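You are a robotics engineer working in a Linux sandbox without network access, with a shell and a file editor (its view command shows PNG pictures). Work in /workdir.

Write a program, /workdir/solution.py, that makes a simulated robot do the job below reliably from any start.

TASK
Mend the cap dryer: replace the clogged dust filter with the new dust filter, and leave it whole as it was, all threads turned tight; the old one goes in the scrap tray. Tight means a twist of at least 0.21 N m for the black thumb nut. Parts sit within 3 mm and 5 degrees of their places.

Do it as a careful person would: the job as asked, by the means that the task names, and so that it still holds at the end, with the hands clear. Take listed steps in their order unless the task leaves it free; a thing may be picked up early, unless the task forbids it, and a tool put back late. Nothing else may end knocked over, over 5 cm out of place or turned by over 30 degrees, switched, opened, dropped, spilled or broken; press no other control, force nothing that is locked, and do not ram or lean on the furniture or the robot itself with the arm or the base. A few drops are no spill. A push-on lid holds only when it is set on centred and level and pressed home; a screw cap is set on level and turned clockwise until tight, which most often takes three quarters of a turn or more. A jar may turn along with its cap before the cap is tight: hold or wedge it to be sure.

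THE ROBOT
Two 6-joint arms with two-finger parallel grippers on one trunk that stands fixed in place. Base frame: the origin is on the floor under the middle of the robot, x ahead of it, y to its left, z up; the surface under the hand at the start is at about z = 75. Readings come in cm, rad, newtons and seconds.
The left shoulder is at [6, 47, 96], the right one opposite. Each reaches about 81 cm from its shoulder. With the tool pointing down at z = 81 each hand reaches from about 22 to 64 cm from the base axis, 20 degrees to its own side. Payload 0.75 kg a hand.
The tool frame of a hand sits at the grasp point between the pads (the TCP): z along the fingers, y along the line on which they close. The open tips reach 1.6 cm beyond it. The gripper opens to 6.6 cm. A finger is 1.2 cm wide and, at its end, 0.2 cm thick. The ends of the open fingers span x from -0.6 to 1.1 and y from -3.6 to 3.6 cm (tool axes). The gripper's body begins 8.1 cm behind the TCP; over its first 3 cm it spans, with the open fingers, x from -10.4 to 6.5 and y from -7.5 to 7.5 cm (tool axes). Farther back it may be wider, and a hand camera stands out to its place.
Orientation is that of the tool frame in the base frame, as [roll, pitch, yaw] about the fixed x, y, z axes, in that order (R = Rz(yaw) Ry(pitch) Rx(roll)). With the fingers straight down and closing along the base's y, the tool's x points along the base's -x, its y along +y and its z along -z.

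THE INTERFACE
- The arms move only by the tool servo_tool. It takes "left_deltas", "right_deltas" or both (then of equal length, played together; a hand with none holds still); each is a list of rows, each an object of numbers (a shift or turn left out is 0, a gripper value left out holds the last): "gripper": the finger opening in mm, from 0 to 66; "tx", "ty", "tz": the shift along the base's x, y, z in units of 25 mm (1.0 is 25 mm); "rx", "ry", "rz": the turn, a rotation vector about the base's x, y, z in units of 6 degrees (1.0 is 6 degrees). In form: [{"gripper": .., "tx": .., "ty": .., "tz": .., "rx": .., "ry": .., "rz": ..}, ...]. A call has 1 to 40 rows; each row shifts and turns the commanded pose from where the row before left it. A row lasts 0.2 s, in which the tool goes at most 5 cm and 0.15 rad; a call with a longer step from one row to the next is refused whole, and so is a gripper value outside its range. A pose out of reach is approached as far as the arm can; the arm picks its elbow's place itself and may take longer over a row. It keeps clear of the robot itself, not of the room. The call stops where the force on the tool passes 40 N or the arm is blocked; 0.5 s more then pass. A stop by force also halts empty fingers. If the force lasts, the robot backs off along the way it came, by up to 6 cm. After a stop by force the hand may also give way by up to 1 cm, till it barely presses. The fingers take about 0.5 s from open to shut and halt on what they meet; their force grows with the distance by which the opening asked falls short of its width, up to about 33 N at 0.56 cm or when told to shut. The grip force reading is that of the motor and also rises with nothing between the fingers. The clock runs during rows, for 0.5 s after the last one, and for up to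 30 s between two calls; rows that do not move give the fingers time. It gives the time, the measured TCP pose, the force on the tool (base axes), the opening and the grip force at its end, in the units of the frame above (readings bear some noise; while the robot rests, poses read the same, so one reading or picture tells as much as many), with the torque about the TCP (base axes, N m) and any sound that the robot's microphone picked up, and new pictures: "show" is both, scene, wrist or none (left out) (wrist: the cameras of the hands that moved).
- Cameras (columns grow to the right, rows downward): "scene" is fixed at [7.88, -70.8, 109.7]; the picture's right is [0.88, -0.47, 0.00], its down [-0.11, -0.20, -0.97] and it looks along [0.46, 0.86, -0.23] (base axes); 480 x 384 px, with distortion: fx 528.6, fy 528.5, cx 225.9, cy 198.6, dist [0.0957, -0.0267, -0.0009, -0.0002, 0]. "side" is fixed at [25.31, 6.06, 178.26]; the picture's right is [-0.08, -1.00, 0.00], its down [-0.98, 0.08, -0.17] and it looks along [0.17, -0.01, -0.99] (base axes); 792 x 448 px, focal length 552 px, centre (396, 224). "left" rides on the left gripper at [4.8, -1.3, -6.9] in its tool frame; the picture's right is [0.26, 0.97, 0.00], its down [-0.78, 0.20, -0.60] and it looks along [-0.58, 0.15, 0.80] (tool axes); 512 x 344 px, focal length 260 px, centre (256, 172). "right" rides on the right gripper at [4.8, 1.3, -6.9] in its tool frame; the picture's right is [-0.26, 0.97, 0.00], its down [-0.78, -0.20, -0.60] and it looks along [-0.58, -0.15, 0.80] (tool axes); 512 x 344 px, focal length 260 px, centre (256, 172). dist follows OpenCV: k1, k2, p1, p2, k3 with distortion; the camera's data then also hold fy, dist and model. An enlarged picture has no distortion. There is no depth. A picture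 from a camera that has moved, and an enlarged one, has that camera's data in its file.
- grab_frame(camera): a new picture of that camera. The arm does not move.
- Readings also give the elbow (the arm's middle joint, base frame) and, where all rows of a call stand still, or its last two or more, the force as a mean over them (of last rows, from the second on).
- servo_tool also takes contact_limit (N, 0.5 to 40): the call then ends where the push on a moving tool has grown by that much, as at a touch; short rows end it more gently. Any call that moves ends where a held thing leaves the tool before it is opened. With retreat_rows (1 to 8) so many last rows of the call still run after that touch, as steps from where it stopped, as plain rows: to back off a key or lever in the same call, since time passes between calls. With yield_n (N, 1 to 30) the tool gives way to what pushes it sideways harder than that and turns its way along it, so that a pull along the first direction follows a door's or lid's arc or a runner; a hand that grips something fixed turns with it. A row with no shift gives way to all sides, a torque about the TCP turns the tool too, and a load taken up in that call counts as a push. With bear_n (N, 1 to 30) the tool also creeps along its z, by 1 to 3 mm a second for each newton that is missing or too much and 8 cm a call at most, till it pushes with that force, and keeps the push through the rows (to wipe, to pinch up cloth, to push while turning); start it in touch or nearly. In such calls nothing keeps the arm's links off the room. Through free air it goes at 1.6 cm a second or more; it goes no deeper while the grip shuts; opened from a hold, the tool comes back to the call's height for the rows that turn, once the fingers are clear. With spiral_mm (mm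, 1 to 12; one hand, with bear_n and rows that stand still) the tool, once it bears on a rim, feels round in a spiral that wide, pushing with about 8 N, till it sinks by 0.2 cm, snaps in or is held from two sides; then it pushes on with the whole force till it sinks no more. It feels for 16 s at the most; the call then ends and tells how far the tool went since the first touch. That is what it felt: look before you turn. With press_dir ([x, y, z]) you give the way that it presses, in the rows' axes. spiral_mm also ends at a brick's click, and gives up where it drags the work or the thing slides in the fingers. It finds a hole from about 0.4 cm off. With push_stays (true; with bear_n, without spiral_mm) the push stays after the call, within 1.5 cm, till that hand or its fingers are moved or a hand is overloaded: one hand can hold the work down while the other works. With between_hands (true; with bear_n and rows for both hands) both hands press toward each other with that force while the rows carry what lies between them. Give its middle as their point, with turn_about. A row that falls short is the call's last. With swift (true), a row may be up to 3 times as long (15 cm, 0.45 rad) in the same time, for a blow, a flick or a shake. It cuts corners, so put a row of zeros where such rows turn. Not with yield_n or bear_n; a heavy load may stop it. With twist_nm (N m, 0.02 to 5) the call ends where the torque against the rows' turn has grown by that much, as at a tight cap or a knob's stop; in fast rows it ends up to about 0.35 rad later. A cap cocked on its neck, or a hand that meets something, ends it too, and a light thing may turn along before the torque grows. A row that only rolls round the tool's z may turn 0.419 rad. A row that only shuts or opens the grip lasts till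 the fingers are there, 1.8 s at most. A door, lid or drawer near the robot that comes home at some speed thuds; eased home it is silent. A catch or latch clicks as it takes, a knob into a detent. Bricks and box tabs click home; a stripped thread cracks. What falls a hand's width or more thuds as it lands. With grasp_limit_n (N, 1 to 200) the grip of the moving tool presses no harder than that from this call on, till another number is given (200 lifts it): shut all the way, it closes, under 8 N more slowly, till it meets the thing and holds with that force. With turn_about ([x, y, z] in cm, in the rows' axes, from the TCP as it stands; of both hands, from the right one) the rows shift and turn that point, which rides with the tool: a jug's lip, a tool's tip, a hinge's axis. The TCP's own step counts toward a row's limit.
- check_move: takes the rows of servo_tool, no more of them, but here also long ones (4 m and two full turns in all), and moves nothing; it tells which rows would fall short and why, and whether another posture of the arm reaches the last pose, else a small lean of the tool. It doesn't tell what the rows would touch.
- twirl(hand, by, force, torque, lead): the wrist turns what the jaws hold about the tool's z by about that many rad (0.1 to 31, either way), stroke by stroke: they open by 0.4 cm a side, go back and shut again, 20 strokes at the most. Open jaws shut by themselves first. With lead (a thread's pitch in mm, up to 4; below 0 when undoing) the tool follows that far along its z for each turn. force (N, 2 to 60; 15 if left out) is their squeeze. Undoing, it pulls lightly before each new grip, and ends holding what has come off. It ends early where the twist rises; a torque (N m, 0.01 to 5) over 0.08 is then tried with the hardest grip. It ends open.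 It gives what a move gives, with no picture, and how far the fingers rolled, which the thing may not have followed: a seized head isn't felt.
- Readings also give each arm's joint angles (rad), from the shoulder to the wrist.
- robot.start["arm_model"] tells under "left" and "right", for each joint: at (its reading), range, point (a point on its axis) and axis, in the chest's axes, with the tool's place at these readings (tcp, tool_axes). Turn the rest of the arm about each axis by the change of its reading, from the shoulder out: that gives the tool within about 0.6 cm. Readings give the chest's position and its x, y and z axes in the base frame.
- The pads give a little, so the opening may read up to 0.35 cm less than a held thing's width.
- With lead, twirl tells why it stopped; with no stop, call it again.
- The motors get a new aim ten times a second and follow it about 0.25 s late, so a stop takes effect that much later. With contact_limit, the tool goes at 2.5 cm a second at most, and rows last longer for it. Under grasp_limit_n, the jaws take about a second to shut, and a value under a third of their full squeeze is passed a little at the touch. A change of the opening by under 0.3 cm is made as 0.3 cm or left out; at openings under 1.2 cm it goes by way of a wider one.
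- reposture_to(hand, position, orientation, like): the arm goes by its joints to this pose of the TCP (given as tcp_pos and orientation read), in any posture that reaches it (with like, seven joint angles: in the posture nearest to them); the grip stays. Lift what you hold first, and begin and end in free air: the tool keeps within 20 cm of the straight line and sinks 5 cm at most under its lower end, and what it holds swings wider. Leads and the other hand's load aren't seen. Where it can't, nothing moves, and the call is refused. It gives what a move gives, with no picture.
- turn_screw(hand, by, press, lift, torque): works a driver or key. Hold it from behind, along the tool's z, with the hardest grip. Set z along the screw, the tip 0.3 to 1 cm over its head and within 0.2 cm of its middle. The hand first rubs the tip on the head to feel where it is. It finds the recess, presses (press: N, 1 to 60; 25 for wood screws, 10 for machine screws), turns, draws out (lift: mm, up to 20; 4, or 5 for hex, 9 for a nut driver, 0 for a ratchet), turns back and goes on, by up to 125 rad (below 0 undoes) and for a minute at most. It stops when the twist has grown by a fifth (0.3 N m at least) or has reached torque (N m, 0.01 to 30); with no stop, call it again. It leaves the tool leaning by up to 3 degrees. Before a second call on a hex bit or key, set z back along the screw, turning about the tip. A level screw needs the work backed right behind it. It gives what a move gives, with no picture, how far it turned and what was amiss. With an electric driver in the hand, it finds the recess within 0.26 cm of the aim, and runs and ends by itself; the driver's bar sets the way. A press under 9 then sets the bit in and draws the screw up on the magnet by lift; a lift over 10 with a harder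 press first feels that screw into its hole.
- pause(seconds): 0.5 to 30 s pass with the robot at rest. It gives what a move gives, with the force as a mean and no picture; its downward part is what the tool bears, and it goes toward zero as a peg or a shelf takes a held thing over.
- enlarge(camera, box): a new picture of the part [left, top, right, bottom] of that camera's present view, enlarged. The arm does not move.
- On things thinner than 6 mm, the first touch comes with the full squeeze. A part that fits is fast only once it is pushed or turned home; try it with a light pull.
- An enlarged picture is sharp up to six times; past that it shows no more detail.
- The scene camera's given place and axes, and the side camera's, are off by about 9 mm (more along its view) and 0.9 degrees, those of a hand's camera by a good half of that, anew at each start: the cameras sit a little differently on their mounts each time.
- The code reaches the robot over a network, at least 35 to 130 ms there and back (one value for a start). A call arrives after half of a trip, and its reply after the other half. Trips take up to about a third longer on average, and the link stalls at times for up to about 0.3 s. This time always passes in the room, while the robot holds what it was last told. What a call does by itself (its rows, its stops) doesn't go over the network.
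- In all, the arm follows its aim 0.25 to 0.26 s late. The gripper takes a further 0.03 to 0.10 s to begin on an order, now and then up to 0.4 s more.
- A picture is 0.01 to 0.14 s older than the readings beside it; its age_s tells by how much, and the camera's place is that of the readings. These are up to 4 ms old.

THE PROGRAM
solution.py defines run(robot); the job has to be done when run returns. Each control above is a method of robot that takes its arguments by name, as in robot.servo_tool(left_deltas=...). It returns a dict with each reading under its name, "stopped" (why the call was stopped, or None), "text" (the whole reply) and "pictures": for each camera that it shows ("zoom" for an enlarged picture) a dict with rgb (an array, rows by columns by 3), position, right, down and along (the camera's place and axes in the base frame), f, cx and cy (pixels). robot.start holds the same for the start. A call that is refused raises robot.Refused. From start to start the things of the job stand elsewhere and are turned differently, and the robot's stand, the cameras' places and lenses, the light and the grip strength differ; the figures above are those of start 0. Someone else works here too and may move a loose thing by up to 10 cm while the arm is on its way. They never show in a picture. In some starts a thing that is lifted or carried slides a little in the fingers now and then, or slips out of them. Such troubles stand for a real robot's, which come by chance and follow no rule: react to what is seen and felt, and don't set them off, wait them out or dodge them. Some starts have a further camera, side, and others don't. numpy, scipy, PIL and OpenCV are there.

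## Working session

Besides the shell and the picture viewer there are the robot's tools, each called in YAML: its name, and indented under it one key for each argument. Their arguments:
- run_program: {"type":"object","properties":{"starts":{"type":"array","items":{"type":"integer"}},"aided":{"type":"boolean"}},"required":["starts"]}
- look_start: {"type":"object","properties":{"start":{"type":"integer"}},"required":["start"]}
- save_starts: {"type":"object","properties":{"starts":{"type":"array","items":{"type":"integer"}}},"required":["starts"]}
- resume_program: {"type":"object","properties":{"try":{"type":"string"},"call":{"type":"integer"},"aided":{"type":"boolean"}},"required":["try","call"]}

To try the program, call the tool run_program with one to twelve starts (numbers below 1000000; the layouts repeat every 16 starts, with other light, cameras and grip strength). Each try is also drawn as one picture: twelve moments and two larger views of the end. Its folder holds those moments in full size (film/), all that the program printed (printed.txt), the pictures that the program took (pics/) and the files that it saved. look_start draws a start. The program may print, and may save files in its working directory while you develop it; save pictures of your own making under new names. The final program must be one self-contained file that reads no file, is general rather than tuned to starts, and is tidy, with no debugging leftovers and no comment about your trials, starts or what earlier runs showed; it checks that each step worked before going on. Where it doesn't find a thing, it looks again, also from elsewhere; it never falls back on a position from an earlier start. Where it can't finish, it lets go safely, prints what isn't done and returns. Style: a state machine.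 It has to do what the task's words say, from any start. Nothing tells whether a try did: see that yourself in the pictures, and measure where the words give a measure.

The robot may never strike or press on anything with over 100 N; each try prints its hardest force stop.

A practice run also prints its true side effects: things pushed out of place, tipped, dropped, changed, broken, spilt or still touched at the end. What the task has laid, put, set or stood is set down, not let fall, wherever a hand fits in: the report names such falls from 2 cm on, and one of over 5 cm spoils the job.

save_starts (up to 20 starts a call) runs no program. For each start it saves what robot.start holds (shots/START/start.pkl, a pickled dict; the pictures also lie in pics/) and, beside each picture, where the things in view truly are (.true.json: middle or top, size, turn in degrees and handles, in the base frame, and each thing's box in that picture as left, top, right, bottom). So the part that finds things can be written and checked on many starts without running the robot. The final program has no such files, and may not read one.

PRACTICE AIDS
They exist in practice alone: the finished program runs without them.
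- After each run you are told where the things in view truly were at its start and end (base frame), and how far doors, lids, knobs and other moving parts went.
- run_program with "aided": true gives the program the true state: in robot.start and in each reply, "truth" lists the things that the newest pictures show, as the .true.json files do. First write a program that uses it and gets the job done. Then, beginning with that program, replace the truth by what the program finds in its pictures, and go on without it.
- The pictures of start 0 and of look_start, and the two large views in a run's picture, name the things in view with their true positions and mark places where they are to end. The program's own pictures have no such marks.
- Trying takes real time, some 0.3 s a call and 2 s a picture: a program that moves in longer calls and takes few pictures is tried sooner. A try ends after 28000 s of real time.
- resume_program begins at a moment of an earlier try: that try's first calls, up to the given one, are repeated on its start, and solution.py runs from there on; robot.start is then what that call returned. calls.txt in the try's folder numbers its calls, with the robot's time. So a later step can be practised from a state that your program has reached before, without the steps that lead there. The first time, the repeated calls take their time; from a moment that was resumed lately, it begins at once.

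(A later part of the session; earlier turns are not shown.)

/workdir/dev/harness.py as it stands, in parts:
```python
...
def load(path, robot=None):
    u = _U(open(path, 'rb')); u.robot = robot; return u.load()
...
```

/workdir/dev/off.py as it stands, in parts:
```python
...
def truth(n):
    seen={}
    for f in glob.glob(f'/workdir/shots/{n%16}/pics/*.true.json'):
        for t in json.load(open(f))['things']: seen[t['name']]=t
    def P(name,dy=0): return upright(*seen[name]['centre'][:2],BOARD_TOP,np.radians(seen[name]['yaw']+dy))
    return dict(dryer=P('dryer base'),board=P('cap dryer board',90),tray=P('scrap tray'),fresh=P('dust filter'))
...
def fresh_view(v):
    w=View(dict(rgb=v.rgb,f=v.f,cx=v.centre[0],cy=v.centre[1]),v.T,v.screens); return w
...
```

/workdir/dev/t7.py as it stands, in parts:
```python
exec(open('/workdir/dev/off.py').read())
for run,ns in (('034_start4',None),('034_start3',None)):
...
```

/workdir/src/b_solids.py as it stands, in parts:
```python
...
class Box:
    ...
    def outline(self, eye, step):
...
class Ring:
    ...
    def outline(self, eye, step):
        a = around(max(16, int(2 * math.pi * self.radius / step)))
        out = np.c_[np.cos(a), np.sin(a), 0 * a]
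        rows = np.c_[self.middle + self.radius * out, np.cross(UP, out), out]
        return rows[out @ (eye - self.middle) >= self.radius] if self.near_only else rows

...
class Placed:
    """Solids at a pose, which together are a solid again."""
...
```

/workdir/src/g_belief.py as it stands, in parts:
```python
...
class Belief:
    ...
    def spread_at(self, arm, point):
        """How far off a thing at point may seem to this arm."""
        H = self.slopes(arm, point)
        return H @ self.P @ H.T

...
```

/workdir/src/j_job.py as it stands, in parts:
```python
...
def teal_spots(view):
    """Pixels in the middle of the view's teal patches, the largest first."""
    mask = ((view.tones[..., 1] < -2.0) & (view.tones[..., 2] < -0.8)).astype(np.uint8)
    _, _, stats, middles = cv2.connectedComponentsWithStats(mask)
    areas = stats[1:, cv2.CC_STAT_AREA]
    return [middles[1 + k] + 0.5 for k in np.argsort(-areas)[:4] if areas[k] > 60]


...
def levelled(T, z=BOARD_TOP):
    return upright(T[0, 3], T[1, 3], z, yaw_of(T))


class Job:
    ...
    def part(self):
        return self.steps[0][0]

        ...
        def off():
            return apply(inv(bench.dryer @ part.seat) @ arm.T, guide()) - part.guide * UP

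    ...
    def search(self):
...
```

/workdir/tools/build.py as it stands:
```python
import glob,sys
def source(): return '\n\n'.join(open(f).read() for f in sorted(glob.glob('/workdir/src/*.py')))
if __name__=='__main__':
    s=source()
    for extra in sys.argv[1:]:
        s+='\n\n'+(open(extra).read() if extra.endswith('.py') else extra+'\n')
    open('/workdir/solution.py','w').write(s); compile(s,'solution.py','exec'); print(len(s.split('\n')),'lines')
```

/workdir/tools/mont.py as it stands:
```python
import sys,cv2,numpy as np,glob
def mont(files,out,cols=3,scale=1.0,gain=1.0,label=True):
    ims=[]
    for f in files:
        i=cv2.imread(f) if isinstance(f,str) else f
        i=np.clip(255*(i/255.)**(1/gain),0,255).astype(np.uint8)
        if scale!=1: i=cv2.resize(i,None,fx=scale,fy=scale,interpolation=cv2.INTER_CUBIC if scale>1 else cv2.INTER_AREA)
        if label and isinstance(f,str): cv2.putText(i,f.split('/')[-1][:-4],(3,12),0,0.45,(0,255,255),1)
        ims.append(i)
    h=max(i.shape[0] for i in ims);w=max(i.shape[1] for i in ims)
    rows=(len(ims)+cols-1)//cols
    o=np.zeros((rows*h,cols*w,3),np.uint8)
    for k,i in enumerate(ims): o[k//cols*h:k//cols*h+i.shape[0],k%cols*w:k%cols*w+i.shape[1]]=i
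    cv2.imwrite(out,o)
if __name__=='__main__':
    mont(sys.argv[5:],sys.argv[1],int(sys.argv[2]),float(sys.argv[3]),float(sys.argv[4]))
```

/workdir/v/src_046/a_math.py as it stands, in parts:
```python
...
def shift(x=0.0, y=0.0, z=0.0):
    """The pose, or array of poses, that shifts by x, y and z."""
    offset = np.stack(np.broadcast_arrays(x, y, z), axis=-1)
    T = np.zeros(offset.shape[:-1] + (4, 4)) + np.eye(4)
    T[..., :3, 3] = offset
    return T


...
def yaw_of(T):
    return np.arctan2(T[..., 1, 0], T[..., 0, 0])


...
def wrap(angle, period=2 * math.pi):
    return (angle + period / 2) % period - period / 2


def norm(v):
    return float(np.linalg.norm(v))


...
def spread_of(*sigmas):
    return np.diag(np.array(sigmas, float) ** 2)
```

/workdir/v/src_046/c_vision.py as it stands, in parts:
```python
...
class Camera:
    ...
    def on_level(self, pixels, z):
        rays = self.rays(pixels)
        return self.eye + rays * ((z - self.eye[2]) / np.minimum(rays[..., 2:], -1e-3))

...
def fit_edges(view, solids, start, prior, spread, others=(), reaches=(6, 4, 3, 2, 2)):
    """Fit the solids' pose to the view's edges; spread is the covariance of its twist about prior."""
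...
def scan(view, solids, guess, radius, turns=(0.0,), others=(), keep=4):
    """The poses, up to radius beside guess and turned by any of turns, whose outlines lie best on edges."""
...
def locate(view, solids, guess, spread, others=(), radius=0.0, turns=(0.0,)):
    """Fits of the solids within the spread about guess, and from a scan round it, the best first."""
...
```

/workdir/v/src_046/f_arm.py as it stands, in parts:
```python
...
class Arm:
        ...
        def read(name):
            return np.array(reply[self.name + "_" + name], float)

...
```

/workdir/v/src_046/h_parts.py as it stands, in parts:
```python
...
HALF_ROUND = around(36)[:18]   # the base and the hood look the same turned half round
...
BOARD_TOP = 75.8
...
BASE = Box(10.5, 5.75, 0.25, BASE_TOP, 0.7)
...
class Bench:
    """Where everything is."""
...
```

```bash
cd /workdir && cat /tmp/c3.py; python3 /tmp/c3.py; for r in runs/043_*; do echo $r; grep -A14 "SEAT .*nut" $r/log.txt | grep -E "SEAT|pressed|bear 4|steer" | cut -c1-220; done 2>/dev/null | head -80
```

```text
import glob,re
for f in sorted(glob.glob('/workdir/runs/04[6]_*/log.txt')):
    st=None; out=[]
    for l in open(f):
        m=re.match(r'\d+ t=\d+ real=\d+ (\w+) (.*)',l)
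        if m:
            st=m.group(1)
            if st=='SEAT': out.append('\n   '+re.search(r'cage|nut|hood|guard|charcoal|filter',m.group(2))[0]+':')
        if st=='SEAT':
            if 'bear 4.0 4' in l: out.append('SP')
            m=re.search(r'pressed \[([^\]]*)\].*part in dryer \[([^\]]*)\] F \[([^\]]*)\] (\S+)',l)
            if m: out.append('[%s](%s)'%(' '.join(m.group(2).split()),m.group(4)))
    print(f.split('/')[3],' '.join(out))
046_start144 
   filter: [-0.09 -0.07 5.6](15.5s) 
   charcoal: [-0.12 -0.03 7.99](8.8s) 
   filter: [-0.15 -0.04 9.96](6.6s) 
   hood: [0.16 -0.04 7.15](4.4s) SP [-0.11 -0.06 5.47](4.3s) 
   nut: [8.13 -0.13 6.56](6.6s) 
   nut: [-8.15 -0.46 7.03](4.5s) SP [-8.35 0.06 6.49](8.8s) 
   cage: [-0.29 -0.02 14.97](4.4s) SP [0.01 -0.09 13.4](7.5s)
046_start146 
   filter: [-0.05 -0.01 5.44](11.1s) 
   charcoal: [-0.1 -0.03 7.95](11.1s) 
   filter: [-0.05 -0.04 9.94](6.6s) 
   hood: [-0.13 -0.26 5.38](6.6s) 
   nut: [8.12 -0.2 6.75](4.5s)
046_start150 
046_start154 
   filter: [-0.04 0.01 5.47](10.8s) 
   charcoal: [0.08 -0.01 7.95](8.7s) 
   filter: [-0.07 0. 9.93](6.6s) 
   hood: [-0.07 0.06 5.38](4.4s) 
   nut: [8.22 0.01 6.58](4.3s) 
   nut: [-8.13 -0.12 6.86](4.3s) 
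   cage: [0.04 -0.17 13.34](6.5s)
046_start155 
   filter: [-0.03 -0.01 5.51](10.9s) 
   charcoal: [-0.1 0. 7.96](8.7s) 
   filter: [0.02 -0.12 9.89](4.3s) 
   hood: [0.06 -0.3 5.41](6.6s) 
   nut: [8.24 -0.26 7.19](4.3s) SP [8.12 0.19 6.65](6.2s) 
   nut: [-8.29 -0.26 7.22](4.4s) SP [-8.1 0.24 6.62](5.9s) 
   cage: [-0.02 0.13 13.17](6.5s) 
   cage: [0.04 0.13 13.38](4.3s)
046_start157 
   filter: [-0.04 -0.09 5.49](15.6s) 
   charcoal: [-0.01 0.01 8.](11.2s) 
   filter: [0.02 0.05 9.98](6.7s) 
   hood: [0.11 0.03 5.51](6.7s) 
   nut: [7.9 -0.27 7.25](4.5s) SP [8.17 0.02 6.66](7.3s) 
   nut: [-8.25 -0.08 6.61](6.7s) 
   cage: [0.03 0.03 13.41](6.6s)
runs/043_start119
701 t=1370 real=1631 SEAT second thumb nut 
    steer [ 0.14 -0.12 -0.1 ] [-0.3 -0.4  0. ] -> [ 0.04 -0.01 -0.19] [-0.1 -0.2  0. ] 2
    bear 4.0 4 t: 1387.9
    pressed [-0.03  0.09 -0.82] [-0.8 -0.6 -0. ] part in dryer [8.26 0.06 6.57] F [ 0.6 -0.2  0.8] 7.1s
865 t=1712 real=2013 SEAT first thumb nut 
    steer [ 0.07  0.07 -0.36] [ 0.1 -0.1  0.1] -> [ 0.04  0.06 -0.33] [-0.1 -0.1  0.1] 5
    bear 4.0 4 t: 1731.5
    pressed [-0.24  0.13 -0.91] [-0.3 -0.5  0.3] part in dryer [-8.17  0.27  6.62] F [ 4.4 -7.7  3.5] 6.9s
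runs/043_start121
678 t=1359 real=1578 SEAT second thumb nut 
    steer [-0.   -0.01 -0.38] [-0.1  0.2  0.1] -> [-0.   -0.01 -0.38] [-0.1  0.2  0.1] 0
    bear 4.0 4 t: 1386.1
    pressed [ 0.08  0.24 -0.92] [-0.9 -0.3 -0.9] part in dryer [8.43 0.05 6.66] F [-12.2   6.6   8.1] 17.9s
1063 t=1966 real=2384 SEAT first thumb nut 
    steer [-0.07 -0.02 -0.36] [-0.1 -0.   0.1] -> [-0.08 -0.06 -0.06] [ 0.1 -0.  -0.1] 5
    bear 4.0 4 t: 1983.3
    pressed [-0.31  0.09 -0.71] [-0.6 -0.7 -0.1] part in dryer [-8.21  0.24  6.62] F [ 3.9 -7.3  4.5] 4.7s
runs/043_start127
665 t=1269 real=1511 SEAT second thumb nut 
    steer [ 0.03 -0.13 -0.31] [-0.1 -0.1  0. ] -> [-0.05  0.01 -0.32] [ 0.1  0.2 -0.1] 2
    bear 4.0 4 t: 1290.8
    pressed [-0.02  0.08 -1.  ] [-0.8 -0.1 -1. ] part in dryer [ 8.25 -0.02  6.51] F [-2.   2.7  0. ] 11.5s
827 t=1617 real=1896 SEAT first thumb nut 
    steer [-0.01  0.06 -0.45] [-0.4 -0.2  0.2] -> [-0.01  0.06 -0.45] [-0.4 -0.2  0.2] 0
    bear 4.0 4 t: 1642.9
    pressed [-0.25 -0.22 -1.02] [ 0.7 -0.7 -1.4] part in dryer [-8.47  0.17  6.63] F [ 8.  14.1  8.6] 17.7s
runs/043_start129
761 t=1434 real=1626 SEAT second thumb nut 
    steer [-0.02 -0.14 -0.37] [-0.1 -0.1 -0.5] -> [ 0.02  0.02 -0.32] [-0.1  0.  -0.2] 2
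    bear 4.0 4 t: 1460.2
    pressed [ 0.01  0.21 -0.84] [-0.5 -1.6  0.4] part in dryer [ 8.37 -0.07  6.68] F [-3.5  3.8  5.7] 18.0s
939 t=1816 real=2068 SEAT first thumb nut 
    steer [ 0.07 -0.1  -0.43] [-0.1 -0.2 -0.1] -> [-0.05 -0.02 -0.73] [-0.1 -0.1  0. ] 2
    bear 4.0 4 t: 1847.2
    pressed [ 0.1   0.07 -1.49] [-0.4  0.6 -0.9] part in dryer [-8.14 -0.14  6.45] F [-18.4  14.8  10. ] 18.4s
runs/043_start134
runs/043_start139
866 t=1595 real=1811 SEAT second thumb nut 
    steer [ 0.18  0.07 -0.18] [-0.2 -0.4  0. ] -> [-0.01  0.03 -0.34] [ 0.  -0.2  0.1] 4
    bear 4.0 4 t: 1625.6
    pressed [ 1.46 -0.38 -1.46] [-0.5  0.5  0.2] part in dryer [ 8.35 -1.5   6.08] F [-6.   2.4  1.2] 15.6s
885 t=1630 real=1860 SEAT second thumb nut 
    steer [ 0.03  0.11 -0.39] [ 0.2 -0.1 -0.1] -> [ 0.01  0.05 -0.59] [-0.  -0.4 -0.2] 4
    bear 4.0 4 t: 1661.6
    pressed [ 0.75  0.06 -0.95] [-1.1 -1.8 -0.8] part in dryer [ 8.47 -0.76  6.84] F [-9.8  1.2  6.7] 18.0s
942 t=1734 real=1978 SEAT second thumb nut 
    steer [-0.11  0.01 -0.53] [-0.2  0.   0.1] -> [-0.02  0.   -0.59] [-0.2 -0.1  0.1] 1
    bear 4.0 4 t: 1752.2
    pressed [-0.29  0.05 -1.2 ] [-0.7 -1.1  0.3] part in dryer [8.14 0.22 6.6 ] F [ 0.  -0.4  2.8] 7.0s
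1132 t=2097 real=2424 SEAT first thumb nut 
    steer [ 0.08  0.06 -0.47] [-0.2 -0.   0. ] -> [ 0.03  0.04 -0.45] [-0.1 -0.1  0.1] 3
    bear 4.0 4 t: 2119.2
    pressed [-0.53  0.2  -1.07] [-0.3 -0.8  1.1] part in dryer [-8.21  0.55  6.59] F [ 2.9 -6.4  3. ] 10.5s
```

```bash
cd /workdir && grep -n "spiral" runs/046_start155/calls.txt | cut -c1-400; grep -n "spiral" runs/046_start155/rows.txt | cut -c1-400; sed -n 238,280p src/i_plan.py
```

```text
722:887 1652.1 l 8 [0. 0. 0. 0. 0. 0.]  {'bear_n': 4.0, 'press_dir': [0, 0, -1], 'spiral_mm': 4} | [54.72, 23.94, 84.45] F [-8.4, 2.7, -0.3] M [0.02, -0.45, 0.08] w 2.55 q [0.386, 0.67, 0.0, 1.306, 0.176, 1.023, 2.199] stopped in row 8 (left hand): it sank and bears again, or is held from two sides; the commanded pose is now the measured one
941:1152 2113.5 l 8 [0. 0. 0. 0. 0. 0.]  {'bear_n': 4.0, 'press_dir': [0, 0, -1], 'spiral_mm': 4} | [48.38, 8.93, 84.44] F [4.6, -5.1, 4.8] M [-0.37, 0.13, -0.01] w 2.52 q [0.787, 0.787, 0.0, 1.089, -0.173, 1.129, -2.124] stopped in row 8 (left hand): it sank and bears again, or is held from two sides; the commanded pose is now the measured one
        """A pose from which the camera looks down on the point from that height, unlike the poses used so far."""
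        tools = pointing_down(HEADINGS[:, None], LEANS).reshape(-1, 4, 4)
        rays = tools[:, :3, :3] @ arm.camera_at(np.eye(4), WIDE_OPEN).rays((256, 135))
        eyes = point + rays * (height / np.minimum(rays[:, 2:], -0.2))
        tools[:, :3, 3] = eyes - tools[:, :3, :3] @ arm.mount[:3, 3]
        cost = self.pose_cost(arm, tools, WIDE_OPEN) + 8 * (1 + unit(rays)[:, 2])
        cost += 0.15 * np.abs(arm.chain.solve(tools) - arm.posture)[:, 5]
        cost[self.bench.room_at(apply(tools, PADS)) < 4.0] = np.inf
        for T in used:
            cost += 2 * np.exp(-wrap(yaw_of(tools) - yaw_of(T)) ** 2)
        if not np.isfinite(cost.min()):
            raise Trouble("the %s hand can't get a view" % arm.name)
        return tools[cost.argmin()]

    def raised(self, arm, T, z):
        """Poses within reach with the pads at that height: one that leans further than T, one drawn inwards."""
        chain, T = arm.chain, shift(z=z - apply(T, PADS)[2]) @ T
        inward = unit((chain.shoulder - T[:3, 3]) * (1, 1, 0))
        steps, turn = np.arange(25)[:, None], np.cross(UP, inward)
        leaning = np.array([nudged(T, np.r_[0, 0, 0, 0.03 * k * turn]) for k in steps])
        drawn = shift(*(0.7 * steps * inward).T) @ T
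        return [poses[(chain.strain(chain.solve(poses)) + 0.1 * steps[:, 0]).argmin()] for poses in (leaning, drawn)]

    def above(self, arm, T, rise, opening):
        """The tool so far above T, or as near to that as the arm can stand."""
        tools = np.array([shift(z=rise) @ T] + self.raised(arm, T, apply(T, PADS)[2] + rise))
        return tools[(self.pose_cost(arm, tools, opening) + (0.0, 0.7, 1.5)).argmin()]

    def route(self, arm, goal, opening, part=None, hold=None):
        """Tool poses that lead to the goal well clear of everything; longer ways go over the loose parts' heads."""
        points = finger_points(opening)
        if part:
            points = np.vstack([points, apply(hold, skin_of(part))])
        start = arm.T
        low, high = sorted(apply(T, PADS)[2] for T in (start, goal))
        ways = [[goal]]
        for z in [low, high] + list(np.arange(high + 2, max(high + 5, BOARD_TOP + 36), 2.0)):
            for A, B in zip(self.raised(arm, start, max(z, apply(start, PADS)[2])),
                            self.raised(arm, goal, max(z, apply(goal, PADS)[2]))):
                ways.append([T for T, end in ((A, start), (B, goal)) if norm(twist_between(T, end)) > 0.3] + [goal])
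        best = (np.inf,)
        for way in ways:
            q = arm.chain.solve(np.array([start] + way))
```

```bash
cd /workdir && cat runs/04[0-6]_*/rows.txt | grep spiral | sed 's/.*q \[[^]]*\]//' | sed 's/[0-9.]\+/N/g; s/left\|right/H/' | sort | uniq -c | sort -rn; for r in 043_start121 043_start127 043_start129 043_start139; do echo $r; grep "spiral" runs/$r/rows.txt | sed 's/{.*q \[[^]]*\]//' | cut -c1-250; done
```

```text
     47  stopped in row N (H hand): it sank and bears again, or is held from two sides; the commanded pose is now the measured one
     17  
043_start121
513 1088.9 l 8 [0. 0. 0. 0. 0. 0.]   
608 1251.5 l 8 [0. 0. 0. 0. 0. 0.]   stopped in row 8 (left hand): it sank and bears again, or is held from two sides; the commanded pose is now the measured one
687 1386.1 l 8 [0. 0. 0. 0. 0. 0.]   
1077 1983.3 l 8 [0. 0. 0. 0. 0. 0.]   stopped in row 8 (left hand): it sank and bears again, or is held from two sides; the commanded pose is now the measured one
043_start127
498 1029.4 l 8 [0. 0. 0. 0. 0. 0.]   
591 1165.8 l 8 [0. 0. 0. 0. 0. 0.]   stopped in row 8 (left hand): it sank and bears again, or is held from two sides; the commanded pose is now the measured one
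676 1290.8 l 8 [0. 0. 0. 0. 0. 0.]   stopped in row 8 (left hand): it sank and bears again, or is held from two sides; the commanded pose is now the measured one
836 1642.9 r 8 [0. 0. 0. 0. 0. 0.]   
1087 2152.8 l 8 [0. 0. 0. 0. 0. 0.]   stopped in row 8 (left hand): it sank and bears again, or is held from two sides; the commanded pose is now the measured one
043_start129
644 1259.7 l 8 [0. 0. 0. 0. 0. 0.]   stopped in row 8 (left hand): it sank and bears again, or is held from two sides; the commanded pose is now the measured one
731 1392.8 l 8 [0. 0. 0. 0. 0. 0.]   stopped in row 8 (left hand): it sank and bears again, or is held from two sides; the commanded pose is now the measured one
771 1460.2 l 8 [0. 0. 0. 0. 0. 0.]   
952 1847.2 l 8 [0. 0. 0. 0. 0. 0.]   
1167 2244.7 l 8 [0. 0. 0. 0. 0. 0.]   stopped in row 8 (left hand): it sank and bears again, or is held from two sides; the commanded pose is now the measured one
043_start139
742 1396.6 l 8 [0. 0. 0. 0. 0. 0.]   stopped in row 8 (left hand): it sank and bears again, or is held from two sides; the commanded pose is now the measured one
786 1464.8 l 8 [0. 0. 0. 0. 0. 0.]   stopped in row 8 (left hand): it sank and bears again, or is held from two sides; the commanded pose is now the measured one
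881 1625.6 l 8 [0. 0. 0. 0. 0. 0.]   stopped in row 8 (left hand): it sank and bears again, or is held from two sides; the commanded pose is now the measured one
899 1661.6 l 8 [0. 0. 0. 0. 0. 0.]   
953 1752.2 l 8 [0. 0. 0. 0. 0. 0.]   stopped in row 8 (left hand): it sank and bears again, or is held from two sides; the commanded pose is now the measured one
1145 2119.2 l 8 [0. 0. 0. 0. 0. 0.]   stopped in row 8 (left hand): it sank and bears again, or is held from two sides; the commanded pose is now the measured one
```

```bash
cd /workdir && cat dev/off.py; ls -d runs/0[34]*; grep -n "SURVEY" -A60 runs/046_start150/log.txt | cut -c1-170 | head -70
```

```text
import sys,glob,json
sys.path[:0]=['/workdir/tools']
import build
exec(compile(build.source()+'\n'+open('/workdir/dev/harness.py').read(),'all','exec'))
from mont import mont
def truth(n):
    seen={}
    for f in glob.glob(f'/workdir/shots/{n%16}/pics/*.true.json'):
        for t in json.load(open(f))['things']: seen[t['name']]=t
    def P(name,dy=0): return upright(*seen[name]['centre'][:2],BOARD_TOP,np.radians(seen[name]['yaw']+dy))
    return dict(dryer=P('dryer base'),board=P('cap dryer board',90),tray=P('scrap tray'),fresh=P('dust filter'))
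def views(run): return [(int(f[-8:-4]),)+load(f) for f in sorted(glob.glob(f'/workdir/runs/{run}/v*.pkl'))]
def fresh_view(v):
    w=View(dict(rgb=v.rgb,f=v.f,cx=v.centre[0],cy=v.centre[1]),v.T,v.screens); return w
def diag(v,solids,T,others=(),s=1.5):
    im=cv2.resize(bright(v.rgb,1.5),None,fx=s,fy=s,interpolation=cv2.INTER_CUBIC)
    rows=v.outline(Placed(solids,T),others); px,nm=v.normals(rows); off,cl=v.nearest_edges(px,nm,2)
    for q,o,c in zip(px,off,cl):
        col=(0,255,0) if abs(o)<1 and c>.2 else (0,0,255) if c>.2 else (255,0,0)
        cv2.circle(im,tuple(np.int32((q*s-.5)*16)),22,col,-1,cv2.LINE_AA,4)
    return im
def sheet(ims,cols=2):
    ims=ims+[0*ims[0]]*(-len(ims)%cols)
    cv2.imwrite('/workdir/v/m.png',np.vstack([np.hstack(ims[k:k+cols]) for k in range(0,len(ims),cols)]))
runs/030_start3
runs/030_start4
runs/031_start3
runs/032_start3
runs/033_start3
runs/033_start4
runs/034_start3
runs/034_start4
runs/035_start16
runs/035_start27
runs/036_start8
runs/037_start17
runs/037_start27
runs/038_start17
runs/038_start27
runs/039_start34
runs/039_start54
runs/039_start74
runs/039_start93
runs/040_start104
runs/040_start108
runs/040_start110
runs/040_start98
runs/041_start112
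runs/041_start115
runs/041_start116
runs/041_start117
runs/042_start117
runs/043_start119
runs/043_start121
runs/043_start127
runs/043_start129
runs/043_start134
runs/043_start139
runs/044_start139
runs/045_start139
runs/046_start144
runs/046_start146
runs/046_start150
runs/046_start154
runs/046_start155
runs/046_start157
1:0 t=0 real=0 SURVEY dome cage 
2-    mount 0.98 [ 0.63  0.41 -0.44] [-0.1 -0.1  0.3]
3-    mount 0.97 [-0.37 -0.06  0.31] [-0.1  0.3  0.4]
4-    47 find_dryer 0.71/278 [-0.63  0.13 -0.47] [ 1.1  2.  -5.3] at [48.53  9.43 75.33] tilt 1.1 1.2s
5-    47 find_dryer 0.24/96 [ 0.12 -0.23  0.16] [-0.  -0.1  0.4] at [45.68  9.79 75.96] tilt 8.9 1.0s
6-    47 find_dryer 0.69/269 [-1.02 -2.31 -0.51] [-5.5  2.9  4.6] at [48.51  9.51 75.29] tilt 1.3 1.0s
7-    47 sight ok 0.71/277 tool rel [0.05 0.59 0.38] [-1.2  0.1 -0. ] dryer [49.17  9.2  75.78] 84.5 off [ 0.3 -0.3  0.1 -0.9 -0.6  0.6]
8-    47 sight ok 0.71/277 tool rel [ 0.    0.01 -0.  ] [-0.  0.  0.] dryer [49.19  9.21 75.78] 84.6 off [ 0.3 -0.3  0.1 -0.9 -0.5  0.7]
9-    50 sight ok 0.67/276 tool rel [ 0.    0.01 -0.08] [ 0.3 -0.   0. ] dryer [49.22  9.34 75.77] 85.5 off [ 0.4 -0.1 -0.  -1.1  0.   1.6]
10-    54 sight ok 0.67/284 tool rel [-0.36 -0.09 -0.24] [-2.3  1.3 -0.9] dryer [49.33  9.58 75.83] 85.8 off [ 0.8 -0.   0.5 -2.8 -0.1  1. ]
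11-    57 sight ok 1.00/29 tool rel [0.13 0.01 0.13] [ 0.  -0.5 -0. ] dryer [49.31  9.55 75.83] 85.6 off [ 0.9 -0.   0.3 -2.8 -0.3  1.4]
12-    57 find_loose 0.94/32 [ 1.19 23.57  0.  ] [ 0.3  0.1 -0. ] at [42.79 28.57 75.8 ] tilt 0.3 1.0s
13-    57 find_loose 0.31/27 [ 27.26 -17.19   0.04] [ 0. -0.  0.] at [ 68.86 -12.19  75.84] tilt 0.0 1.3s
14-    57 find_loose 0.69/11 [ 0.54 24.36 -0.06] [-0.   0.1  0. ] at [42.14 29.36 75.74] tilt 0.1 1.3s
15-    57 find_loose 0.65/22 [ 0.78 23.92  0.04] [-0.  -0.1  0. ] at [42.38 28.92 75.84] tilt 0.1 1.2s
16-57 t=113 real=102 GIVE_UP dome cage !!!!!! the dryer, the new filter or the tray can't be found
17-Stopped, because the dryer, the new filter or the tray can't be found. Not done: dome cage to the board; first thumb nut to the board; second thumb nut to the board; a
```

```bash
cd /workdir && nproc && cat > /tmp/f1.py <<'EOF'
exec(open('/workdir/dev/off.py').read())
import re, multiprocessing as mp
cv2.setNumThreads(1)
def first_views(run):
    out=[]
    end=[int(l.split()[0]) for l in open(run+'/log.txt') if re.match(r'\d+ t=',l)]
    if len(end)<2 or end[0]!=0: return []
    for f in sorted(glob.glob(run+'/v*.pkl')):
        if int(f[-8:-4])<=end[1]: out.append(f)
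    return out
def work(f):
    try: v,j=load(f)
    except Exception as e: return f,str(e)
    v=fresh_view(v); n=int(re.search(r'start(\d+)',f)[1]); tr=truth(n)['dryer']
    bench=Bench(j.belief); t=time.process_time()
    solids = [BASE] + [Placed(part.solids, part.seat) for part in (bench.cage, bench.hood, *bench.nuts)]
    guess=shift(*v.on_level((256,135),BOARD_TOP)[:2],BOARD_TOP)
    fits=[]
    for start in scan(v,[BASE],guess,22.0,HALF_ROUND,keep=5):
        spread=j.belief.spread_at(j.arm,start[:3,3])+spread_of(0.6,0.6,0.2,0.01,0.01,0.05)
        # only the tilt is uncertain here
        near=locate(v,solids,start,spread_of(0.3,0.3,0.4,0.04,0.04,0.05))[0]
        fits.append(fit_edges(v,solids,near.T,levelled(near.T),spread))
    b=max(fits,key=lambda f:f.merit)
    inview=len(v.outline(Placed(solids,tr)))
    return f[14:],'inview %3d'%inview,'%.2f/%d'%(b.share,b.count),'err %.1f %.0f'%(norm((b.T-tr)[:2,3]),np.degrees(wrap(yaw_of(b.T)-yaw_of(tr),math.pi))),'rank',fits.index(b),'teal',len(teal_spots(v)),'had' if j.belief.dryer is not None else '', '%.1fs'%(time.process_time()-t)
fs=[f for r in sorted(glob.glob('/workdir/runs/04[036]_*')) for f in first_views(r)]
with mp.Pool(4) as p:
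    for r in p.imap(work,fs): print(*r,flush=True)
EOF
OMP_NUM_THREADS=1 OPENBLAS_NUM_THREADS=1 timeout 550 python3 /tmp/f1.py
```

```text
2
040_start104/v0012.pkl inview 118 0.75/87 err 0.6 1 rank 0 teal 0  11.7s
040_start104/v0015.pkl inview 346 0.77/260 err 1.0 0 rank 0 teal 1  11.8s
040_start104/v0025.pkl inview 425 0.78/320 err 1.0 -1 rank 0 teal 1 had 12.2s
040_start104/v0030.pkl inview 380 0.10/38 err 24.9 -83 rank 1 teal 1 had 11.7s
040_start108/v0012.pkl inview 504 0.67/332 err 1.2 3 rank 4 teal 1  11.1s
040_start108/v0015.pkl inview 444 0.71/320 err 0.8 1 rank 0 teal 1 had 10.2s
040_start108/v0025.pkl inview 462 0.71/330 err 0.9 1 rank 0 teal 1 had 11.2s
040_start108/v0028.pkl inview 337 0.10/42 err 27.5 -46 rank 3 teal 0 had 11.0s
040_start110/v0012.pkl inview 144 0.69/116 err 0.8 -4 rank 0 teal 0  8.8s
040_start110/v0015.pkl inview 398 0.68/261 err 1.9 -4 rank 1 teal 1  9.0s
040_start110/v0025.pkl inview 556 0.27/158 err 1.7 -1 rank 0 teal 1 had 10.0s
040_start110/v0030.pkl inview 343 0.19/53 err 19.6 66 rank 1 teal 1 had 8.7s
040_start98/v0012.pkl inview 371 0.74/277 err 1.0 1 rank 2 teal 1  7.2s
040_start98/v0015.pkl inview 252 0.70/164 err 0.7 1 rank 0 teal 1 had 6.1s
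040_start98/v0025.pkl inview 460 0.71/332 err 1.8 -3 rank 0 teal 1 had 7.9s
040_start98/v0028.pkl inview 354 0.10/37 err 22.8 88 rank 3 teal 1 had 7.5s
043_start119/v0012.pkl inview 329 0.07/7 err 20.3 62 rank 1 teal 1  8.5s
043_start119/v0015.pkl inview 454 0.76/351 err 0.2 0 rank 1 teal 1 had 8.1s
043_start119/v0025.pkl inview 449 0.20/88 err 7.8 4 rank 1 teal 1 had 8.5s
043_start119/v0028.pkl inview 391 0.81/313 err 0.2 0 rank 4 teal 1 had 7.5s
043_start121/v0012.pkl inview 320 0.72/220 err 0.7 -3 rank 0 teal 1  8.1s
043_start121/v0015.pkl inview 468 0.69/332 err 1.5 -1 rank 1 teal 1 had 7.7s
043_start121/v0025.pkl inview 463 0.78/363 err 1.6 1 rank 0 teal 1 had 7.1s
043_start121/v0028.pkl inview 419 0.08/31 err 28.0 -46 rank 2 teal 1 had 7.6s
043_start127/v0012.pkl inview 197 0.74/134 err 0.9 -0 rank 0 teal 0  7.0s
043_start127/v0015.pkl inview 433 0.74/319 err 1.2 -1 rank 0 teal 1  7.2s
043_start127/v0025.pkl inview 436 0.74/329 err 2.0 -2 rank 3 teal 1 had 7.6s
043_start127/v0028.pkl inview 183 0.16/56 err 30.5 -81 rank 2 teal 1 had 7.2s
043_start129/v0012.pkl inview 434 0.67/285 err 2.2 -2 rank 2 teal 1  7.2s
043_start129/v0015.pkl inview 369 0.70/251 err 0.7 -2 rank 0 teal 0 had 6.0s
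043_start129/v0025.pkl inview 444 0.71/310 err 3.1 -4 rank 0 teal 1 had 6.6s
043_start129/v0028.pkl inview  77 0.19/59 err 41.3 -6 rank 3 teal 0 had 7.4s
043_start134/v0012.pkl inview 355 0.73/258 err 1.3 -1 rank 2 teal 0  7.3s
043_start134/v0015.pkl inview 296 0.74/231 err 1.7 -1 rank 2 teal 1  6.6s
043_start134/v0025.pkl inview 425 0.76/325 err 2.0 2 rank 4 teal 1 had 7.5s
043_start134/v0028.pkl inview 112 0.16/42 err 29.9 -87 rank 1 teal 0 had 8.1s
043_start139/v0012.pkl inview 384 0.14/49 err 8.5 -66 rank 4 teal 1  8.3s
043_start139/v0015.pkl inview 321 0.66/217 err 0.3 0 rank 0 teal 1 had 8.0s
043_start139/v0025.pkl inview 379 0.76/287 err 0.2 2 rank 0 teal 1 had 7.1s
043_start139/v0028.pkl inview  12 0.21/49 err 30.8 -45 rank 0 teal 0 had 8.0s
046_start144/v0012.pkl inview 325 0.72/243 err 1.4 1 rank 0 teal 1  8.7s
046_start144/v0015.pkl inview 352 0.72/244 err 0.3 1 rank 0 teal 1 had 7.8s
046_start144/v0025.pkl inview 475 0.70/331 err 1.0 -4 rank 0 teal 1 had 8.0s
046_start144/v0028.pkl inview 433 0.75/320 err 0.1 1 rank 2 teal 1 had 9.1s
046_start146/v0012.pkl inview 376 0.68/254 err 1.1 1 rank 1 teal 1  8.4s
046_start146/v0015.pkl inview 266 0.70/184 err 0.4 2 rank 0 teal 1 had 7.7s
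046_start146/v0025.pkl inview 464 0.69/320 err 1.9 -4 rank 0 teal 1 had 10.2s
046_start146/v0028.pkl inview 356 0.33/32 err 37.0 88 rank 4 teal 1 had 9.5s
046_start150/v0012.pkl inview 363 0.65/242 err 1.3 -1 rank 1 teal 0  8.8s
046_start150/v0015.pkl inview 246 0.68/178 err 1.6 -1 rank 0 teal 0  8.2s
046_start150/v0025.pkl inview 118 0.20/37 err 33.4 6 rank 3 teal 0  9.6s
046_start150/v0029.pkl inview 114 0.06/20 err 23.5 -1 rank 4 teal 0  8.8s
046_start150/v0033.pkl inview  14 0.43/29 err 48.5 4 rank 4 teal 0  8.8s
046_start150/v0036.pkl inview 286 0.75/210 err 1.9 -1 rank 0 teal 0  8.3s
046_start150/v0040.pkl inview  55 0.12/26 err 10.9 8 rank 4 teal 0  8.4s
046_start150/v0043.pkl inview 206 0.09/41 err 26.3 5 rank 3 teal 0  8.4s
046_start150/v0047.pkl inview 403 0.71/275 err 0.9 -0 rank 0 teal 1  7.5s
046_start150/v0050.pkl inview 409 0.67/280 err 0.3 -0 rank 1 teal 1 had 7.7s
046_start150/v0054.pkl inview 431 0.68/292 err 2.2 1 rank 1 teal 1 had 7.2s
046_start150/v0057.pkl inview  28 1.00/29 err 0.2 1 rank 2 teal 0 had 7.7s
046_start154/v0012.pkl inview 302 0.70/195 err 1.7 -2 rank 4 teal 0  8.0s
046_start154/v0015.pkl inview 254 0.70/192 err 2.3 -4 rank 0 teal 1  6.8s
046_start154/v0025.pkl inview 485 0.73/355 err 2.1 3 rank 0 teal 1 had 8.3s
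046_start154/v0028.pkl inview 426 0.00/0 err 16.9 -46 rank 4 teal 2 had 6.7s
046_start155/v0012.pkl inview 300 0.17/9 err 10.2 -88 rank 1 teal 1  7.4s
046_start155/v0015.pkl inview 366 0.67/251 err 0.6 0 rank 0 teal 1 had 8.3s
046_start155/v0025.pkl inview 383 0.73/281 err 0.2 2 rank 0 teal 1 had 6.8s
046_start155/v0028.pkl inview  12 0.21/52 err 30.9 -45 rank 0 teal 0 had 7.9s
046_start157/v0012.pkl inview 268 0.70/203 err 0.9 2 rank 1 teal 0  8.3s
046_start157/v0015.pkl inview 337 0.77/247 err 0.5 3 rank 0 teal 1  8.4s
046_start157/v0025.pkl inview 413 0.68/284 err 1.6 2 rank 4 teal 1 had 6.1s
046_start157/v0028.pkl inview   0 0.19/70 err 37.0 44 rank 2 teal 0 had 9.0s
```

```bash
cd /workdir && cat src/d_hand.py | sed -n 40,80p; cat tools/sub.py; grep -n "View(" src/*.py dev/*.py; X="bear 3" W=150 tools/lg.sh 046_start146 | grep -n "find_loose" | tail -60 | awk '{print $2,$4}' | tr '\n' ';'
```

```text
def body_points(side):
    """Points on the gripper's rail, motor and camera, in the tool frame."""
    boxes = [Box(2.5, 7.5, -11.5, -8.1), Box(3.95, 2.4, -14.0, -8.3, x=-6.45),
             Box(2.1, 1.25, -10.0, -6.3, x=4.6, y=-1.45 * side)]
    return np.vstack([box.skin() for box in boxes])


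def nominal_mount(side):
    along = unit(np.array([-0.577, side * 0.153, 0.802]))
    right = unit(np.cross(along, UP))
    return pose((4.77, -side * 1.26, -7.0), np.c_[right, np.cross(along, right), along])


def fit_mount(shots, nominal):
    """The camera's pose in the tool frame, fitted to the fingers in (picture, opening) pairs."""
    views = [(View(picture, nominal), finger_edges(opening)) for picture, opening in shots]
    moves = grid(*[span(-1.44, 1.44, 0.12)] * 3)
    score = -0.02 * (moves ** 2).sum(axis=1)
    for view, rows in views:
        rows, light = rows[::2], np.log(view.tones[..., 0])
        normals = view.normals(rows)[1]
        pixels = view.project(rows[None, :, :3] - moves[:, None])[0]
        contrast = view.sample(pixels + 3 * normals, light) - view.sample(pixels - 3 * normals, light)
        score += np.clip(contrast, -0.3, 0.3).mean(axis=1)
    fit, weight = Fit(shift(*moves[score.argmax()]) @ nominal), inv(spread_of(0.5, 0.5, 0.5, 0.006, 0.006, 0.006))
    for reach in (8, 5, 3, 2, 2):
        measures = []
        for view, rows in views:
            view.T = fit.T
            rows = rows[view.shows(rows[:, :3])]
            pixels, normals = view.normals(rows)
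            measures.append((-view.slopes(rows[:, :3], normals, view.eye),
                             *view.nearest_edges(pixels, normals, reach, brighter_outside=True)))
        fit = fit_step(measures, reach, twist_between(fit.T, nominal), weight, fit.T)
    return fit
def sub(p,*pairs):
    p='/workdir/'+p; s=open(p).read()
    for a,b in pairs:
        if isinstance(a,tuple):
            i=s.index(a[0]); j=s.index(a[1],i); s=s[:i]+b+s[j:]
        else:
            assert s.count(a)==1,(p,a,s.count(a)); s=s.replace(a,b)
    open(p,'w').write(s)
src/c_vision.py:68:class View(Camera):
src/d_hand.py:57:    views = [(View(picture, nominal), finger_edges(opening)) for picture, opening in shots]
src/f_arm.py:172:        view = View(self.picture(), None)
dev/off.py:14:    w=View(dict(rgb=v.rgb,f=v.f,cx=v.centre[0],cy=v.centre[1]),v.T,v.screens); return w
dev/parfit.py:2:    rgb,f,c,cam=pickle.load(open(path,'rb')); return View(dict(rgb=rgb,f=f,cx=c[0],cy=c[1]),cam)
970 0.84/274;973 0.81/327;977 0.77/290;1003 0.77/241;1008 0.94/60;1011 0.92/70;1016 0.98/79;1033 0.97/74;1040 0.00/0;1040 0.00/0;1040 0.42/19;1040 0.55/28;1045 0.00/0;1045 0.00/0;1045 0.37/15;1045 0.67/28;1048 0.50/32;1051 0.47/41;1056 0.00/0;1056 0.00/0;1056 0.53/24;1056 0.56/28;1059 0.00/0;1059 0.00/0;1059 0.34/14;1059 0.50/21;1062 0.00/0;1062 0.00/0;1062 0.59/24;1062 0.64/27;1068 0.00/0;1068 0.00/0;1068 0.80/4;1068 0.35/16;1071 1.00/8;1071 1.00/8;1071 1.00/5;1071 0.44/17;1076 0.00/0;1076 0.00/0;1076 0.32/13;1076 0.38/10;1081 0.79/11;1081 0.79/11;1081 0.43/3;1081 0.67/4;1084 0.81/306;1084 0.29/6;1084 0.47/19;1088 0.79/298;1088 0.26/10;1088 0.37/13;1093 0.00/0;1093 0.00/0;1093 0.67/4;1093 0.44/18;1097 0.00/0;1097 0.00/0;1097 0.38/17;1097 0.48/23;
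```

```bash
cd /workdir && cat > /tmp/f2.py <<'EOF'
import glob,re,collections
d=collections.defaultdict(list)
for f in sorted(glob.glob('/workdir/runs/04[036]_*/log.txt')):
    st=None
    for l in open(f):
        m=re.match(r'\d+ t=\d+ real=\d+ (\w+) (.*)',l)
        if m: st=m.group(1); p=re.search(r'cage|nut|hood|guard|charcoal|filter|$',m.group(2))[0]
        m=re.match(r'\s+\d+ find_loose ([\d.]+)/(\d+)',l)
        if m and st in('APPROACH','RELEASE'): d[p].append((float(m[1]),int(m[2])))
import numpy as np
for k,v in d.items():
    v=np.array(v); print(k,len(v),np.percentile(v[:,0],[0,2,10,50]),np.percentile(v[:,1],[0,2,10,50]))
EOF
python3 /tmp/f2.py
```

```text
cage 66 [0.72  0.723 0.77  0.84 ] [221.  232.3 244.5 287. ]
nut 93 [0.     0.4952 0.872  0.94  ] [ 0.   39.56 54.   65.  ]
hood 64 [0.25 0.74 0.81 0.9 ] [ 21.    80.68 113.6  160.5 ]
filter 109 [0.03   0.7816 0.8    0.92  ] [  5.   124.52 154.8  178.  ]
charcoal 51 [0.81 0.81 0.87 0.95] [122. 141. 163. 185.]
```

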